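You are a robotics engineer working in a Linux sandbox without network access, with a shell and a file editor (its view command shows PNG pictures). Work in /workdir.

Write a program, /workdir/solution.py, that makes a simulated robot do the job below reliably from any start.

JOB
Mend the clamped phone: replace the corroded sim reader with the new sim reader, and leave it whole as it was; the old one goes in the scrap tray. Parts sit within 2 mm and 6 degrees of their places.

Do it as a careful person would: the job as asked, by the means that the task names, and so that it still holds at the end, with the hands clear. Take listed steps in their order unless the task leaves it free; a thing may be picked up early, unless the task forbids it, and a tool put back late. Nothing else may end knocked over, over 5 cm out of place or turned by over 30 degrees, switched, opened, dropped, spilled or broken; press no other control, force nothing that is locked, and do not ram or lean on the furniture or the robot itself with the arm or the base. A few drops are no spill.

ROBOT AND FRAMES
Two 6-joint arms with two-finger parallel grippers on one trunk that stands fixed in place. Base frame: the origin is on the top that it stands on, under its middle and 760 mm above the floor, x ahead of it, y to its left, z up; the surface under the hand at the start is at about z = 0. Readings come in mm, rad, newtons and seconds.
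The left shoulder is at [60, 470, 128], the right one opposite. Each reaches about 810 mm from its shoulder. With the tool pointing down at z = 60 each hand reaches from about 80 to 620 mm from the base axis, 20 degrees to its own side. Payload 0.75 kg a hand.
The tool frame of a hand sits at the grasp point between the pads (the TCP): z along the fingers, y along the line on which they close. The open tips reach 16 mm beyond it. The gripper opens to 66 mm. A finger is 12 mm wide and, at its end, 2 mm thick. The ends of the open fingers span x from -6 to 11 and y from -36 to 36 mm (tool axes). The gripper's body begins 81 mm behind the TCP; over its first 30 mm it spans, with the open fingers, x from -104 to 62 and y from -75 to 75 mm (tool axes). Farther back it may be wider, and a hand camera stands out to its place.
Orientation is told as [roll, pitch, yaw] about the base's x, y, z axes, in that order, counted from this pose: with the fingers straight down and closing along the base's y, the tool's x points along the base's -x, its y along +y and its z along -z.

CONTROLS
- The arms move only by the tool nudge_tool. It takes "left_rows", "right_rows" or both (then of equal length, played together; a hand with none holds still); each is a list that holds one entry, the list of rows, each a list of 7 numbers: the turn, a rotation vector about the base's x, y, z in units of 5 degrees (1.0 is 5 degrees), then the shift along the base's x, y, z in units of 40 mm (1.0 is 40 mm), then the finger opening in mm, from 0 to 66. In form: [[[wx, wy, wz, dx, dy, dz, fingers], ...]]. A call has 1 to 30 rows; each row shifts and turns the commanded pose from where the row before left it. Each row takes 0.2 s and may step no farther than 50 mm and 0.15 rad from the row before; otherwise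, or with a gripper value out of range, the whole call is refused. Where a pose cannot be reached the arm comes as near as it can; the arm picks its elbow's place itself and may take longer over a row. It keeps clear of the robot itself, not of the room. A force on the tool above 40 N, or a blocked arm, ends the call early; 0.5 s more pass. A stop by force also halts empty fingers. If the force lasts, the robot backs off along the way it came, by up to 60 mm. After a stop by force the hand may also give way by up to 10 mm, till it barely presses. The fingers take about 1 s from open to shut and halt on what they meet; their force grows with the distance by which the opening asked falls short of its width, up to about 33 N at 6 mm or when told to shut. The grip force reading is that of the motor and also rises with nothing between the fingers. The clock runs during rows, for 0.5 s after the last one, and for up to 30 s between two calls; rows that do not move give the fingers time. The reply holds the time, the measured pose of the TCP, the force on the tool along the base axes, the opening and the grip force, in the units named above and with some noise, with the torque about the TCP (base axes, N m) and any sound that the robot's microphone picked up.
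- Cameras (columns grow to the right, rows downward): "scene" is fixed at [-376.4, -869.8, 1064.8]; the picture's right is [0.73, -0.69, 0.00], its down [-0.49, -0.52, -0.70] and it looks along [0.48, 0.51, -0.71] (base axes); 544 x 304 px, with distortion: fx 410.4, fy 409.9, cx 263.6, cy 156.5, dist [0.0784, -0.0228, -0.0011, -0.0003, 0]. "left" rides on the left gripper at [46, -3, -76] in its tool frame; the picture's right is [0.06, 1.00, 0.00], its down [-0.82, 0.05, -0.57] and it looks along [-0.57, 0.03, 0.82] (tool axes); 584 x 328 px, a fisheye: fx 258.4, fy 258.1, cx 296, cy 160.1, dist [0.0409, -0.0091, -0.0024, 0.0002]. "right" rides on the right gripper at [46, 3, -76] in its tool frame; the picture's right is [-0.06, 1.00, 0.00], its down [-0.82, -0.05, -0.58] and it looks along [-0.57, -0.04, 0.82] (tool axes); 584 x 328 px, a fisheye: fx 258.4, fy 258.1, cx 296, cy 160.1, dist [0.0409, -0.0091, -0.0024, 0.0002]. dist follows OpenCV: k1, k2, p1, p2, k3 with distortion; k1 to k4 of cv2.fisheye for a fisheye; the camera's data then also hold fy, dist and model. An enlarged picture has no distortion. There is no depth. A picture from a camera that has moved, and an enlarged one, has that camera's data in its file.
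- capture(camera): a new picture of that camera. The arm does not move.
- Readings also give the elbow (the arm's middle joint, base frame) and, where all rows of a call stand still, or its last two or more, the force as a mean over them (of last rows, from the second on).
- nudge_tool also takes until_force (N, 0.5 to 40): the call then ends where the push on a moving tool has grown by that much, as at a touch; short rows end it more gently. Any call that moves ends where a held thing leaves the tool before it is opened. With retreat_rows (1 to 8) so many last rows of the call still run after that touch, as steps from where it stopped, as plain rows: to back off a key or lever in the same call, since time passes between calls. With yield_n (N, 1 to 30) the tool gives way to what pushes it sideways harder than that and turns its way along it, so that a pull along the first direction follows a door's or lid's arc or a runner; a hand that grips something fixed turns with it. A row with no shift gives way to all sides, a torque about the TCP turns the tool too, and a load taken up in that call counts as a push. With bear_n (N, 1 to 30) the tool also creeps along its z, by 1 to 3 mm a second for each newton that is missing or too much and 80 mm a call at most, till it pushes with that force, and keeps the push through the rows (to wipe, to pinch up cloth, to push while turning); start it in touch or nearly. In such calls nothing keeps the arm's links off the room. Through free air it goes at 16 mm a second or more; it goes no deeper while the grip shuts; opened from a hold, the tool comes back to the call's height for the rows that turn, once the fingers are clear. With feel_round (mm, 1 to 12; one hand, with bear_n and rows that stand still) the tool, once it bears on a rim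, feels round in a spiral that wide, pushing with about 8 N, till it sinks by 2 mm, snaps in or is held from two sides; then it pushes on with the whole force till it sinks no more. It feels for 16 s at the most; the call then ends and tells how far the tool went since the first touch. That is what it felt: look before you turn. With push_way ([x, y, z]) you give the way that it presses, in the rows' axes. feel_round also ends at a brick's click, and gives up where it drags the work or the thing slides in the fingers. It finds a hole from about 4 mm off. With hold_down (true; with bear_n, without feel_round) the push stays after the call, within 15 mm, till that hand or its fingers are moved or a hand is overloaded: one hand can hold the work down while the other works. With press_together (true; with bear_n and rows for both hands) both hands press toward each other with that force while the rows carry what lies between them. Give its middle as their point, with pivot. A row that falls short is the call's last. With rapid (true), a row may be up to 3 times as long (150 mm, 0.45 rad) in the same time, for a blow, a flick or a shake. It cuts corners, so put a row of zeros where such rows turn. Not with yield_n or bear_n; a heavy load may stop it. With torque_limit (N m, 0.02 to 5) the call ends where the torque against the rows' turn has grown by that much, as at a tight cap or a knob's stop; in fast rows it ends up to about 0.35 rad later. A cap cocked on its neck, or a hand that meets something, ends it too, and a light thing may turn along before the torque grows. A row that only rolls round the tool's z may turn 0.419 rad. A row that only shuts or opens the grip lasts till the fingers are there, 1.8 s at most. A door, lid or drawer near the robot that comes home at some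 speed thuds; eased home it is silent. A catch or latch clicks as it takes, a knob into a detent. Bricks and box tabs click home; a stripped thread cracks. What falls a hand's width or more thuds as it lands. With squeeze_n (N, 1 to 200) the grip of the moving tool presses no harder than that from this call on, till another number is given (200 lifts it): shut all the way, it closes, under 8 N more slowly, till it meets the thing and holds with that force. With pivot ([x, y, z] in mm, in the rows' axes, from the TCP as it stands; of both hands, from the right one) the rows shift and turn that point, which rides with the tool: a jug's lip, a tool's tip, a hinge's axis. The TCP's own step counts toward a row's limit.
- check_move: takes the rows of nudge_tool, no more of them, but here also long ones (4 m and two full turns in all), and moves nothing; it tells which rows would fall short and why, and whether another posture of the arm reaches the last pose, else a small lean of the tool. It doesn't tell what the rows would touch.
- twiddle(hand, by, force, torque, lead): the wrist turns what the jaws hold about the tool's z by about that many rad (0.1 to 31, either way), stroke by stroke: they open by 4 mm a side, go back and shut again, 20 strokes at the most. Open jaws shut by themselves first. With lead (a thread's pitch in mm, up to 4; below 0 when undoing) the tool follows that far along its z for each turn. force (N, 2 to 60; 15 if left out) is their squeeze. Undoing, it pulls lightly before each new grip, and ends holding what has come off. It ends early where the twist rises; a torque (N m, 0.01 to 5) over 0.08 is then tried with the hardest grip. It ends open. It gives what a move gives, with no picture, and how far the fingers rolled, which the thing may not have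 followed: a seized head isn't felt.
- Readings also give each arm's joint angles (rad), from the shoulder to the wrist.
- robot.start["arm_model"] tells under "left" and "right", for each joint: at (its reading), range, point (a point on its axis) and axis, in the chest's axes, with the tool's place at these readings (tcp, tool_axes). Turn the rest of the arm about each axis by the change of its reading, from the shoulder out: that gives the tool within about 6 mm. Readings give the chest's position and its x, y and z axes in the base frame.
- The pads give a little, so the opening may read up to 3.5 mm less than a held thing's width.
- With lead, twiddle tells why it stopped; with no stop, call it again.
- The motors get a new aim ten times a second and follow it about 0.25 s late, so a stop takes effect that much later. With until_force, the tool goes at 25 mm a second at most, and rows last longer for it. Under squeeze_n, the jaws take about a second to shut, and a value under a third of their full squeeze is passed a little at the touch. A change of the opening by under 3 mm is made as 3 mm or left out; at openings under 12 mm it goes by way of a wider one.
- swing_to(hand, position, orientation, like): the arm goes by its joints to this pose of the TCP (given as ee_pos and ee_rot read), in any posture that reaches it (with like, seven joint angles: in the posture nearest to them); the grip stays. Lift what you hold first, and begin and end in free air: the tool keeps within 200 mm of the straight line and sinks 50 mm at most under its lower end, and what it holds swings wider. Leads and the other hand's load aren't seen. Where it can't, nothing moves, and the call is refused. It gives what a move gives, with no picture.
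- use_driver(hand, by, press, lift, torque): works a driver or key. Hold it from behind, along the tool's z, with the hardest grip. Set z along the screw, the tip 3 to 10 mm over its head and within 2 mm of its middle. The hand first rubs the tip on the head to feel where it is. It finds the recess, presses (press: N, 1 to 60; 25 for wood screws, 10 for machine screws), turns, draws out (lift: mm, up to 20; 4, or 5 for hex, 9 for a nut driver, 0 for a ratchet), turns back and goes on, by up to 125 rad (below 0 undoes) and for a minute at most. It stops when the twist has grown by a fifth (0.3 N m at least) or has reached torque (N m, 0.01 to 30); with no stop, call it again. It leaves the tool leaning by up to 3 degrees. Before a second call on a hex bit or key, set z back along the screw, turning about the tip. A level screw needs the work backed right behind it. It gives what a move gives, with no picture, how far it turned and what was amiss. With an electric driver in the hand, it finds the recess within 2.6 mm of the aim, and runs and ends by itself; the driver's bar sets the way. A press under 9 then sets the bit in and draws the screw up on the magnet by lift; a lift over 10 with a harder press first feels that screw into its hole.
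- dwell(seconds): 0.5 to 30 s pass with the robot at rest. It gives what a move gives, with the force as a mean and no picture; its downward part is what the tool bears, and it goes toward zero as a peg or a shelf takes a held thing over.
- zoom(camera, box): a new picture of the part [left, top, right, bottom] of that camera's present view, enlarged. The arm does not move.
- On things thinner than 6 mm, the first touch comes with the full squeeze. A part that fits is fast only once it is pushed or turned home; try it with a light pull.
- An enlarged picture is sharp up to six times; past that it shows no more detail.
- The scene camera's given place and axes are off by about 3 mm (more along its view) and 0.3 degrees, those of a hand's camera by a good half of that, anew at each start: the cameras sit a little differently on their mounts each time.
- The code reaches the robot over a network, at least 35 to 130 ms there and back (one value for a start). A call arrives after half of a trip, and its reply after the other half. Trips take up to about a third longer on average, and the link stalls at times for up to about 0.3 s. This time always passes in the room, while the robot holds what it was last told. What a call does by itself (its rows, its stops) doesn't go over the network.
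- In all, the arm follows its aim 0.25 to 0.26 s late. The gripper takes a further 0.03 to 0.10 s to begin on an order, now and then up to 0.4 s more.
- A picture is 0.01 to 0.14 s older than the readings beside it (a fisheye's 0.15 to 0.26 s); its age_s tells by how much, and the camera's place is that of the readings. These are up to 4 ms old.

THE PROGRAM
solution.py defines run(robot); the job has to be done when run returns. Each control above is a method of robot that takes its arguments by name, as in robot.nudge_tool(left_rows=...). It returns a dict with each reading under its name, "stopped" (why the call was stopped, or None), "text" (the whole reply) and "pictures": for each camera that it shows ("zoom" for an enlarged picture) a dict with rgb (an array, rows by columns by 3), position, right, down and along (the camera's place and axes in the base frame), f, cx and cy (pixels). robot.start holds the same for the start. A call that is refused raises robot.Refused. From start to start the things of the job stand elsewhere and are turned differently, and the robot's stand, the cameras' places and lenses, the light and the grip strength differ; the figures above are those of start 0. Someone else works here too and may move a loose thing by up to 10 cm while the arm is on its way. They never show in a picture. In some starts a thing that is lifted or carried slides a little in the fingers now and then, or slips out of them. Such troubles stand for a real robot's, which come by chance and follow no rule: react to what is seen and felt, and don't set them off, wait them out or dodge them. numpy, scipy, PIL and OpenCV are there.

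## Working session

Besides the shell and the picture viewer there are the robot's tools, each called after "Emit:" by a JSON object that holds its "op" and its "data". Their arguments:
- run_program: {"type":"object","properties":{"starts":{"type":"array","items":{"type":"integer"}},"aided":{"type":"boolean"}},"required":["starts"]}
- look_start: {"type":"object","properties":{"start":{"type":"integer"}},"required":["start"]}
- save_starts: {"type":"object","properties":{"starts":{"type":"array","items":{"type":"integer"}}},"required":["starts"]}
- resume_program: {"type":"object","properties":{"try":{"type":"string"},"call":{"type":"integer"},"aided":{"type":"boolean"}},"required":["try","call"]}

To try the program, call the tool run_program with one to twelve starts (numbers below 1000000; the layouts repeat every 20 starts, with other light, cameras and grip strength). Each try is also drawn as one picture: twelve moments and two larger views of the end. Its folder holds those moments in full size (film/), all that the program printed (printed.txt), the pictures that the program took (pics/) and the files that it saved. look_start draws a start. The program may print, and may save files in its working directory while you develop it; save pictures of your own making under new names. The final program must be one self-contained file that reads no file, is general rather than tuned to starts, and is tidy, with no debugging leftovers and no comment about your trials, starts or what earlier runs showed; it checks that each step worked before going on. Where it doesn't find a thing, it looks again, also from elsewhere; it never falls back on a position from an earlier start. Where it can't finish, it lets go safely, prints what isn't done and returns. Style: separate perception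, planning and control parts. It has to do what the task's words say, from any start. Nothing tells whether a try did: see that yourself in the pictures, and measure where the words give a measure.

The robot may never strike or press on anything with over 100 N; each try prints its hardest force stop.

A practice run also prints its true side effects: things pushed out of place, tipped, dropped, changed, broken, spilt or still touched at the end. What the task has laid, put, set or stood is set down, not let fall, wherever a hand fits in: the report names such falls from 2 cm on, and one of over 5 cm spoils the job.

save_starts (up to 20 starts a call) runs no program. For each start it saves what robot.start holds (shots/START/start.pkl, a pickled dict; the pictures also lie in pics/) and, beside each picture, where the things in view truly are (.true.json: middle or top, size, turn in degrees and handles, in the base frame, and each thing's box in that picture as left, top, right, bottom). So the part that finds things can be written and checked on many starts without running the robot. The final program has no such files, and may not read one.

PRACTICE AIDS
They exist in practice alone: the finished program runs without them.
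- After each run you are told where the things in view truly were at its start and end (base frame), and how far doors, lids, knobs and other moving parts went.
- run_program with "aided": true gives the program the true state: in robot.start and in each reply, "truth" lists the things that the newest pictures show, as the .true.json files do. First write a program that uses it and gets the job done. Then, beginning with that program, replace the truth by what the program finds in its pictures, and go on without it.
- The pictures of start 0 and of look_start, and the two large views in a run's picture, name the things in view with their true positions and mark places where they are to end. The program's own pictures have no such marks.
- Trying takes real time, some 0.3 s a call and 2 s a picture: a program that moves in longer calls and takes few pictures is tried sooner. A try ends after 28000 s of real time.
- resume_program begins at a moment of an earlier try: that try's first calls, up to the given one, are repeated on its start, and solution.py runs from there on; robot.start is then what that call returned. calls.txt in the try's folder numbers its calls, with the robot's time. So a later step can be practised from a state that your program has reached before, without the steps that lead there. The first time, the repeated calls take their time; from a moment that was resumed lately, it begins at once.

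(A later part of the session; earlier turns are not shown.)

View /workdir/pics/m_scene0.png

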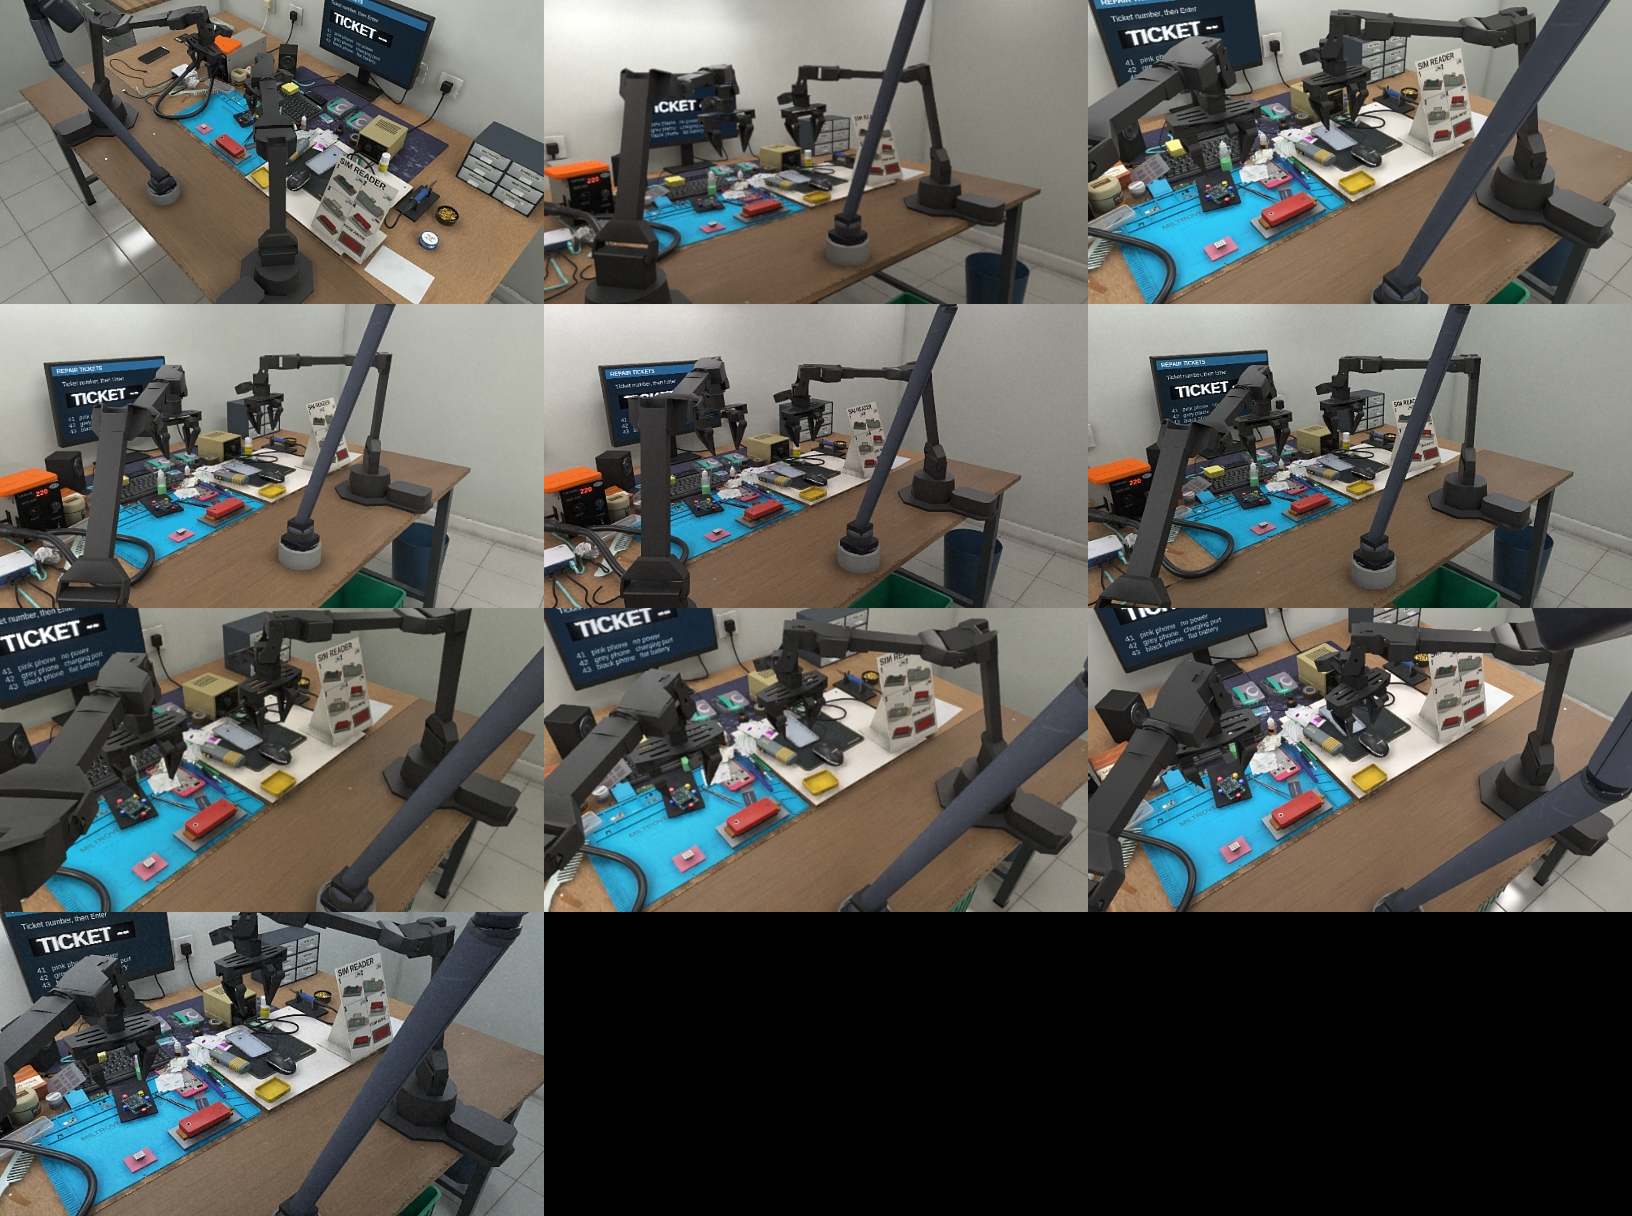

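View /workdir/pics/m_left0.png

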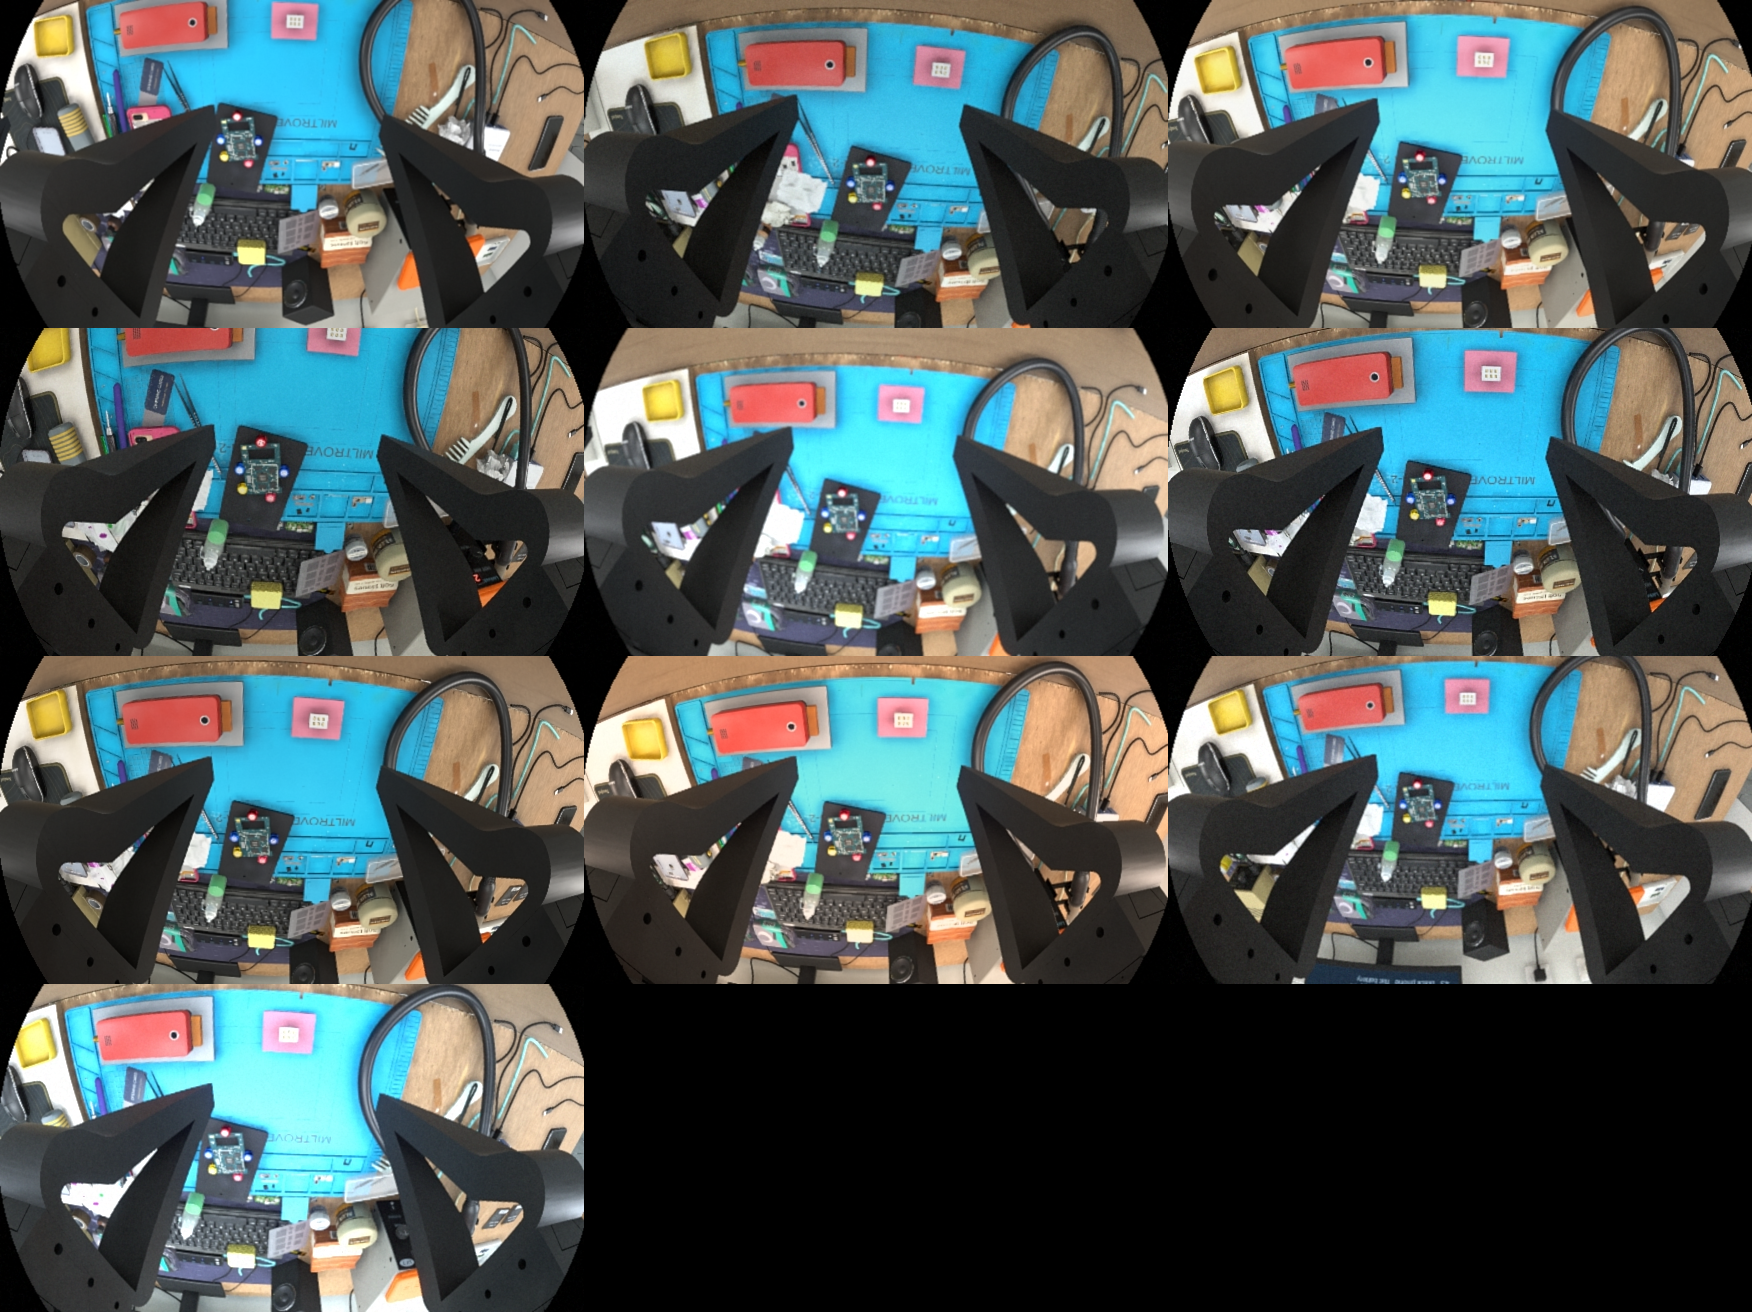

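```bash
cd /workdir; cat > solution.py <<'EOF'
import numpy as np, cv2
def run(robot):
    print([a for a in dir(robot) if not a.startswith('_')])
    print(robot.start.get('truth'))
    for cam, box in [('scene',[320,30,410,160]),('scene',[335,45,395,100]),('scene',[335,95,395,150]),('scene',[160,180,250,240]),('left',[80,0,230,100]),('left',[250,15,330,80])]:
        r = robot.zoom(camera=cam, box=box)
        print(r['text'])
        print({k:(v if k!='rgb' else v.shape) for k,v in r['pictures']['zoom'].items()})
EOF
```

```text
(no output)
```

Emit:
{"op": "run_program", "data": {"starts": [9], "aided": true}}

```text
start 9: the program ran to its end; ended at 0 s after 6 calls; force stops 0; side effects: none; picture: runs/002_start9/film.png
truly, at the start (base frame, mm): clamped keypad phone middle [343.0, -40.0, 19.0], turned -90.0 degrees; new sim reader middle [345.0, 120.0, 18.0], turned -90.0 degrees; battery cover middle [343.0, -40.0, 32.0], turned -90.0 degrees; scrap tray top [334.0, -236.0, 17.0], turned -85.0 degrees; spare part pad middle [345.0, 120.0, 10.0], turned -90.0 degrees; magnet pin middle [472.0, 47.0, 16.0], turned -86.0 degrees; silicone work mat middle [450.0, 50.0, 4.0], turned -90.0 degrees; magnet pin middle [511.0, 75.0, 16.0], turned -86.0 degrees; hot air hose middle [402.0, 309.0, 27.0]; phone mainboard middle [511.0, 48.0, 16.0], turned -86.0 degrees; scrap tray middle [334.0, -236.0, 21.0], turned -85.0 degrees; magnet pin middle [509.0, 21.0, 16.0], turned -86.0 degrees; tweezer leg middle [463.0, -26.0, 7.0], turned to -0.0 degrees (shut 0.0, open 5.0); tweezers middle [459.0, -33.0, 7.0], turned -159.0 degrees; board holder plate middle [537.0, 43.0, 9.0], turned -105.0 degrees; magnet pin middle [549.0, 59.0,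 16.0], turned -86.0 degrees
truly, at the end (base frame, mm): clamped keypad phone middle [343.0, -40.0, 19.0], turned -90.0 degrees; new sim reader middle [345.0, 120.0, 18.0], turned -90.0 degrees; battery cover middle [343.0, -40.0, 32.0], turned -90.0 degrees; scrap tray top [334.0, -236.0, 17.0], turned -85.0 degrees; spare part pad middle [345.0, 120.0, 10.0], turned -90.0 degrees; magnet pin middle [472.0, 47.0, 16.0], turned -86.0 degrees; silicone work mat middle [450.0, 50.0, 4.0], turned -90.0 degrees; magnet pin middle [511.0, 75.0, 16.0], turned -86.0 degrees; hot air hose middle [402.0, 309.0, 27.0]; phone mainboard middle [511.0, 48.0, 16.0], turned -86.0 degrees; scrap tray middle [334.0, -236.0, 21.0], turned -85.0 degrees; magnet pin middle [509.0, 21.0, 16.0], turned -86.0 degrees; tweezer leg middle [463.0, -26.0, 7.0], turned to -0.0 degrees (shut 0.0, open 5.0); tweezers middle [459.0, -33.0, 7.0], turned -159.0 degrees; board holder plate middle [537.0, 43.0, 9.0], turned -105.0 degrees; magnet pin middle [549.0, 59.0, 16.0], turned -86.0 degrees
truly, parts that move: tweezer leg turns from 0 (shut) to 5 (open) degrees: -0 at the start, -0 to -0 on the way, -0 at the end
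tre': [509.0, 21.0, 16.0], 'size': [13.0, 13.0, 10.0], 'yaw': -86.0, 'tilt': 0, 'foot_top_z': [11.0, 22.0]}, {'name': 'tweezer leg', 'centre': [463.0, -26.0, 7.0], 'moves': 'turns', 'axis': [-0.09, 0.14, 0.99], 'pivot': [501.0, -14.0, 9.0], 'now': -0.0, 'shut_open': [0.0, 5.0]}, {'name': 'tweezers', 'centre': [459.0, -33.0, 7.0], 'size': [135.0, 6.0, 5.0], 'yaw': -159.0, 'tilt': 10, 'foot_top_z': [2.0, 13.0]}, {'name': 'board holder plate', 'centre': [537.0, 43.0, 9.0], 'size': [87.0, 146.0, 4.0], 'yaw': -105.0, 'tilt': 0, 'foot_top_z': [7.0, 11.0]}, {'name': 'magnet pin', 'centre': [549.0, 59.0, 16.0], 'size': [13.0, 13.0, 10.0], 'yaw': -86.0, 'tilt': 0, 'foot_top_z': [11.0, 22.0]}]
2.38 times; it has an f, cx and cy of its own
{'position': array([-277.1,  303.2,  652.6]), 'right': array([-0.6379, -0.7701,  0.    ]), 'down': array([-0.4382,  0.363 , -0.8224]), 'along': array([ 0.6333, -0.5246, -0.569 ]), 'f': 977.0, 'cx': 32.7, 'cy': 298.6, 'age_s': 0.024, 'rgb': (307, 544, 3)}
5.62 times; it has an f, cx and cy of its own
{'position': array([-277.1,  303.2,  652.6]), 'right': array([-0.6379, -0.7701,  0.    ]), 'down': array([-0.4382,  0.363 , -0.8224]), 'along': array([ 0.6333, -0.5246, -0.569 ]), 'f': 2305.0, 'cx': -292.5, 'cy': 621.6, 'age_s': 0.018, 'rgb': (307, 544, 3)}
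5.60 times; it has an f, cx and cy of its own
{'position': array([-277.1,  303.2,  652.6]), 'right': array([-0.6379, -0.7701,  0.    ]), 'down': array([-0.4382,  0.363 , -0.8224]), 'along': array([ 0.6333, -0.5246, -0.569 ]), 'f': 2298.2, 'cx': -292.4, 'cy': 342.9, 'age_s': 0.045, 'rgb': (307, 544, 3)}
5.12 times; it has an f, cx and cy of its own
{'position': array([-277.1,  303.2,  652.6]), 'right': array([-0.6379, -0.7701,  0.    ]), 'down': array([-0.4382,  0.363 , -0.8224]), 'along': array([ 0.6333, -0.5246, -0.569 ]), 'f': 2102.8, 'cx': 570.8, 'cy': -120.3, 'age_s': 0.025, 'rgb': (307, 544, 3)}
2.22 times; it has an f, cx and cy of its own
{'position': array([287.2, 110.4, 296.1]), 'right': array([-0.0537,  0.9985,  0.0139]), 'down': array([0.8237, 0.0364, 0.5659]), 'along': array([ 0.5646,  0.0419, -0.8243]), 'f': 574.7, 'cx': 735.9, 'cy': 634.3, 'age_s': 0.205, 'rgb': (584, 584, 3)}
6.55 times; it has an f, cx and cy of its own
{'position': array([287.2, 110.3, 296.1]), 'right': array([-0.0536,  0.9985,  0.0138]), 'down': array([0.8238, 0.0365, 0.5657]), 'along': array([ 0.5644,  0.0417, -0.8245]), 'f': 1692.4, 'cx': 336.4, 'cy': 1093.6, 'age_s': 0.218, 'rgb': (584, 584, 3)}
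```

```bash
cd /workdir; ls -R runs/002_start9; head -c 600 runs/002_start9/printed.txt; cat runs/002_start9/calls.txt
cat > mont.py <<'EOF'
import sys,cv2,numpy as np
# mont.py out cols scale files...
out,cols,sc=sys.argv[1],int(sys.argv[2]),float(sys.argv[3])
ims=[]
for f in sys.argv[4:]:
    im=cv2.imread(f); im=cv2.resize(im,None,fx=sc,fy=sc,interpolation=cv2.INTER_CUBIC if sc>1 else cv2.INTER_AREA)
    cv2.putText(im,'/'.join(f.split('/')[-3:]).replace('/pics','').replace('.png',''),(3,12),0,0.4,(0,255,255),1); ims.append(im)
h=max(i.shape[0] for i in ims); w=max(i.shape[1] for i in ims)
rows=(len(ims)+cols-1)//cols
o=np.zeros((rows*h,cols*w,3),np.uint8)
for k,i in enumerate(ims): o[k//cols*h:k//cols*h+i.shape[0],k%cols*w:k%cols*w+i.shape[1]]=i
cv2.imwrite(out,o)
EOF
python3 mont.py pics/a.png 2 1.4 $(ls runs/002_start9/pics/*zoom*.png)
```

```text
runs/002_start9:
calls.txt
film
film.png
pics
printed.txt
solution.py

runs/002_start9/film:
00_0s.png
01_0s.png
02_0s.png
03_0s.png
04_0s.png
05_0s.png
06_0s.png
07_0s.png
08_0s.png
09_0s.png
10_0s.png
11_0s.png

runs/002_start9/pics:
000_left.json
000_left.png
000_right.json
000_right.png
000_scene.json
000_scene.png
001_zoom.json
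001_zoom.png
002_zoom.json
002_zoom.png
003_zoom.json
003_zoom.png
004_zoom.json
004_zoom.png
005_zoom.json
005_zoom.png
006_zoom.json
006_zoom.png
['Refused', 'start']
[{'name': 'clamped keypad phone', 'centre': [343.0, -40.0, 19.0], 'size': [156.0, 74.0, 33.0], 'yaw': -90.0, 'tilt': 0, 'foot_top_z': [3.0, 36.0]}, {'name': 'new sim reader', 'centre': [345.0, 120.0, 18.0], 'size': [20.0, 16.0, 5.0], 'yaw': -90.0, 'tilt': 0, 'foot_top_z': [16.0, 21.0]}, {'name': 'battery cover', 'centre': [343.0, -40.0, 32.0], 'size': [112.0, 48.0, 13.0], 'yaw': -90.0, 'tilt': 0, 'foot_top_z': [25.0, 38.0]}, {'name': 'scrap tray', 'top': [334.0, -236.0, 17.0], 'size': [70.0, 50.0], 'yaw': -85.0}, {'name': 'spare part pad', 'centre': [345.0, 120.0, 10.0], '1 0.1 s zoom
2 0.1 s zoom
3 0.2 s zoom
4 0.3 s zoom
5 0.3 s zoom
6 0.4 s zoom
```

View /workdir/pics/a.png

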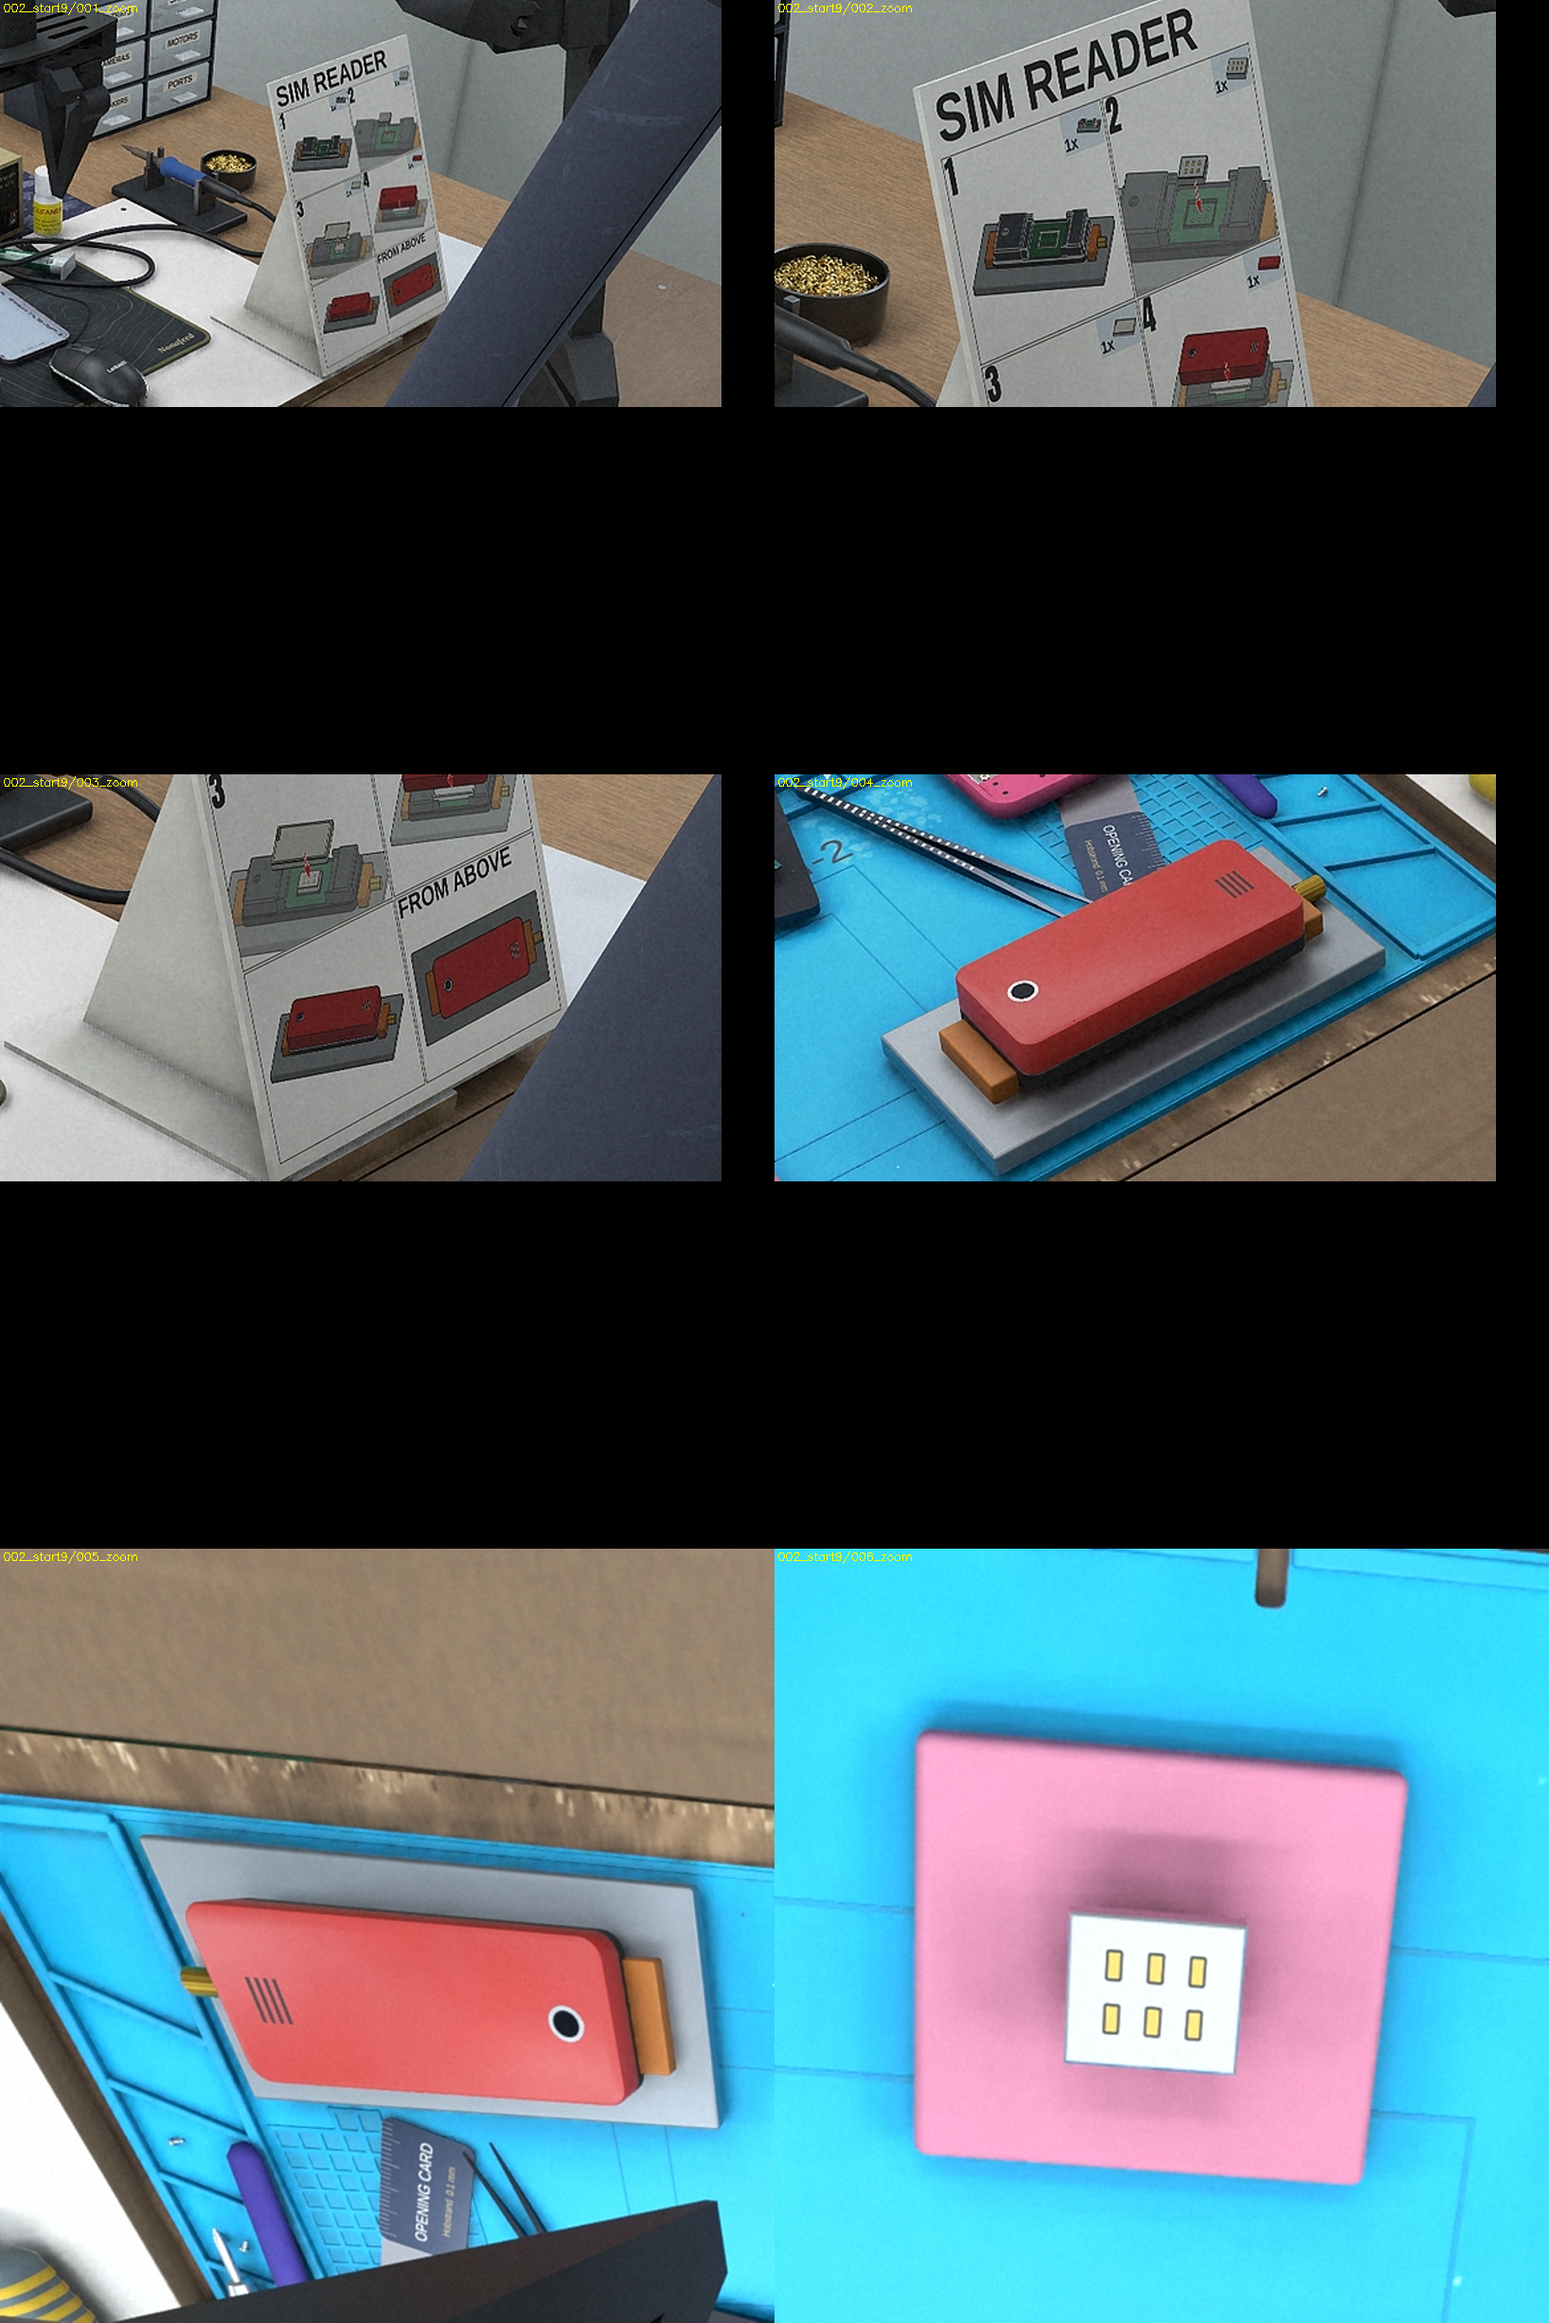

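```bash
cd /workdir
cat > xlib.py <<'EOF'
import numpy as np, cv2, pickle, time
from scipy.spatial.transform import Rotation as Rot
np.set_printoptions(precision=2,suppress=True,linewidth=200)
R0=np.diag([-1.,1,-1])
def rpy2R(r): return Rot.from_euler('xyz',r).as_matrix()@R0
def R2rpy(R): return Rot.from_matrix(R@R0).as_euler('xyz')
LOG=[]
class X:
    def __init__(s,robot):
        s.r=robot; s.last=robot.start; s.grip={h:66. for h in('left','right')}
    def call(s,name,**k):
        t=time.time(); r=getattr(s.r,name)(**k)
        if 'left_ee_pos' in r: s.last=r
        LOG.append((name,k,dict(r))); s.dt=time.time()-t
        return r
    def pos(s,h): return np.array(s.last[h+'_ee_pos'])
    def R(s,h): return rpy2R(s.last[h+'_ee_rot'])
    def show(s,h,tag=''):
        r=s.last
        print(tag,'t=%.1f'%r['clock'],s.pos(h),np.degrees(r[h+'_ee_rot']),'F',r[h+'_contact_force'],'w',r[h+'_gripper_width'],r[h+'_finger_force'],'q',r[h+'_joint angles'],r['stopped'] or '',[l for l in r['text'].split('\n') if not l.startswith(('left_','right_','chest','clock'))])
    def rel(s,h,d=(0,0,0),w=(0,0,0),n=None,g=None,still=0,**k):
        d=np.array(d,float); w=np.array(w,float)
        if g is not None: s.grip[h]=g
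        n=n or int(max(1,np.ceil(np.linalg.norm(d)/25),np.ceil(np.linalg.norm(w)/0.14)))
        rows=[[*(np.degrees(w)/5/n),*(d/40/n),s.grip[h]]]*n+[[0,0,0,0,0,0,s.grip[h]]]*still
        return s.call('nudge_tool',**{h+'_rows':[[[float(v) for v in r] for r in rows]]},**k)
    def to(s,h,p,rpy,**k):
        w=Rot.from_matrix(rpy2R(np.radians(rpy))@s.R(h).T).as_rotvec()
        return s.rel(h,np.array(p)-s.pos(h),w,**k)
    def save(s): pickle.dump(LOG,open('log.pkl','wb'))
EOF
cat xlib.py > solution.py; cat >> solution.py <<'EOF'
def run(robot):
    x=X(robot); h='right'
    x.show(h,'start')
    r=x.rel(h,(0,0,0),n=1); x.show(h,'zero'); print(r.keys(), r['pictures'].keys(), x.dt); print(r['text'])
    x.rel('left',(0,120,0)); x.show('left','left away')
    x.to(h,(343,10,130),(0,0,90)); x.show(h,'above')
    x.rel(h,n=1); x.show(h,'zero')
    x.rel(h,n=1); x.show(h,'zero')
    x.call('dwell',seconds=2); x.show(h,'dwell')
    r=x.call('capture',camera=h); print(r.keys(), x.dt)
    for ax in range(3):
        for sg in (1,-1):
            for i in range(6):
                d=np.zeros(3); d[ax]=sg*1.5
                x.rel(h,d); x.show(h,'step %d %d'%(ax,sg))
    x.save()
EOF
```

```text
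(no output)
```

Emit:
{"op": "run_program", "data": {"starts": [1], "aided": true}}

```text
start 1: the program ran to its end; ended at 38 s after 43 calls; force stops 0; side effects: none; picture: runs/003_start1/film.png
truly, at the start (base frame, mm): clamped keypad phone middle [343.0, 10.0, 19.0], turned -90.0 degrees; new sim reader middle [345.0, 170.0, 18.0], turned -90.0 degrees; battery cover middle [343.0, 10.0, 32.0], turned -90.0 degrees; scrap tray top [323.0, -189.0, 17.0], turned -90.0 degrees; scrap tray middle [323.0, -189.0, 21.0], turned -90.0 degrees; spare part pad middle [345.0, 170.0, 10.0], turned -90.0 degrees; right mouse button middle [430.0, -263.0, 37.0], slid to -0.0 (shut 0.0, open 1.0); computer mouse middle [405.0, -277.0, 32.0], turned 4.0 degrees; magnet pin middle [472.0, 97.0, 16.0], turned -86.0 degrees; silicone work mat middle [450.0, 100.0, 4.0], turned -90.0 degrees; glue remover middle [504.0, -174.0, 28.0], turned 9.0 degrees; opening card middle [430.0, -34.0, 4.0], turned -20.0 degrees; tweezer leg middle [463.0, 24.0, 7.0], turned to -0.0 degrees (shut 0.0, open 5.0); precision screwdriver middle [490.0, -108.0, 12.0], turned -4.0 degrees; toothbrush middle [496.0, -91.0, 12.0], turned -4.0 degrees; tweezers middle [459.0, 17.0, 7.0], turned -159.0 degrees
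truly, at the end (base frame, mm): clamped keypad phone middle [343.0, 10.0, 19.0], turned -90.0 degrees; new sim reader middle [345.0, 170.0, 18.0], turned -90.0 degrees; battery cover middle [343.0, 10.0, 32.0], turned -90.0 degrees; scrap tray top [323.0, -189.0, 17.0], turned -90.0 degrees; opening card middle [430.0, -34.0, 4.0], turned -20.0 degrees; tweezer leg middle [463.0, 24.0, 7.0], turned to -0.0 degrees (shut 0.0, open 5.0); tweezers middle [459.0, 17.0, 7.0], turned -159.0 degrees; tiny screw middle [400.0, -109.0, 4.0], turned -80.0 degrees; silicone work mat middle [450.0, 100.0, 4.0], turned -90.0 degrees; magnet pin middle [472.0, 97.0, 16.0], turned -86.0 degrees; tiny screw middle [441.0, -104.0, 4.0], turned -30.0 degrees; tiny screw middle [438.0, -111.0, 4.0], turned 20.0 degrees; spare part pad middle [345.0, 170.0, 10.0], turned -90.0 degrees; magnet pin middle [509.0, 71.0, 16.0], turned -86.0 degrees; toothbrush middle [496.0, -91.0, 12.0], turned -4.0 degrees; phone mainboard middle [511.0, 98.0, 16.0], turned -86.0 degrees
truly, parts that move: right mouse button slides from 0 (shut) to 1 (open) mm: -0 at the start, -0 to -0 on the way, -0 at the end; tweezer leg turns from 0 (shut) to 5 (open) degrees: -0 at the start, -0 to -0 on the way, -0 at the end
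tep 2 1 t=29.4 [340.5  10.5 114.3] [ 2.12  1.6  90.3 ] F [8.5, 16.4, 0.7] w 66.0 0.1 q [1.037, 0.866, 0.0, 0.583, 0.017, 1.737, -0.538]  ["right joints allow a turn about the tool's z of: [3.491, -2.443]"]
step 2 1 t=30.3 [340.6   9.9 118.2] [ 2.01  1.43 90.3 ] F [-0.7, -1.2, -5.0] w 66.0 0.0 q [1.035, 0.862, 0.0, 0.574, 0.017, 1.744, -0.538]  ["right joints allow a turn about the tool's z of: [3.491, -2.443]"]
step 2 1 t=31.0 [340.9  10.  121.5] [ 1.89  1.2  90.3 ] F [-1.5, -3.5, -3.2] w 66.0 0.0 q [1.035, 0.862, 0.0, 0.565, 0.017, 1.751, -0.538]  ["right joints allow a turn about the tool's z of: [3.491, -2.443]"]
step 2 1 t=31.8 [341.5  10.8 129.9] [ 1.49  0.57 90.3 ] F [-6.4, -10.4, -4.2] w 66.0 0.0 q [1.035, 0.859, 0.0, 0.541, 0.017, 1.765, -0.538]  ["right joints allow a turn about the tool's z of: [3.491, -2.443]"]
step 2 1 t=32.6 [341.6  10.8 130. ] [ 1.49  0.57 90.18] F [1.2, 3.1, -0.1] w 66.0 0.1 q [1.035, 0.86, 0.0, 0.539, 0.017, 1.765, -0.538]  ["right joints allow a turn about the tool's z of: [3.491, -2.443]"]
step 2 1 t=33.4 [341.4  10.3 134.4] [ 1.49  0.46 90.18] F [-7.1, -10.8, -3.9] w 66.0 0.0 q [1.035, 0.857, 0.0, 0.531, 0.017, 1.775, -0.538]  ["right joints allow a turn about the tool's z of: [3.491, -2.443]"]
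step 2 -1 t=34.2 [341.5  10.2 136.2] [ 1.43  0.29 90.18] F [-7.1, -12.2, -2.9] w 66.0 0.0 q [1.035, 0.857, 0.0, 0.524, 0.017, 1.778, -0.538]  ["right joints allow a turn about the tool's z of: [3.491, -2.443]"]
step 2 -1 t=34.9 [341.3  10.2 128.6] [ 1.72  0.8  90.18] F [7.2, 11.5, 3.0] w 66.0 0.0 q [1.035, 0.862, 0.0, 0.543, 0.017, 1.766, -0.538]  ["right joints allow a turn about the tool's z of: [3.491, -2.443]"]
step 2 -1 t=35.7 [341.4  10.3 128.3] [ 1.72  0.8  90.18] F [5.6, 8.8, 3.1] w 66.0 0.0 q [1.035, 0.86, 0.0, 0.545, 0.017, 1.765, -0.538]  ["right joints allow a turn about the tool's z of: [3.491, -2.443]"]
step 2 -1 t=36.5 [341.6  10.9 126.2] [ 1.6   0.8  90.18] F [6.4, 10.1, 2.9] w 66.0 0.1 q [1.035, 0.862, 0.0, 0.55, 0.017, 1.758, -0.538]  ["right joints allow a turn about the tool's z of: [3.491, -2.443]"]
step 2 -1 t=37.3 [341.4  10.  117.4] [ 2.01  1.38 90.18] F [10.7, 17.7, 2.8] w 66.0 0.1 q [1.035, 0.864, 0.0, 0.576, 0.017, 1.742, -0.538]  ["right joints allow a turn about the tool's z of: [3.491, -2.443]"]
step 2 -1 t=38.0 [341.4  10.  115.1] [ 2.12  1.49 90.18] F [12.2, 18.8, 2.6] w 66.0 0.0 q [1.035, 0.864, 0.0, 0.583, 0.017, 1.737, -0.538]  ["right joints allow a turn about the tool's z of: [3.491, -2.443]"]
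```

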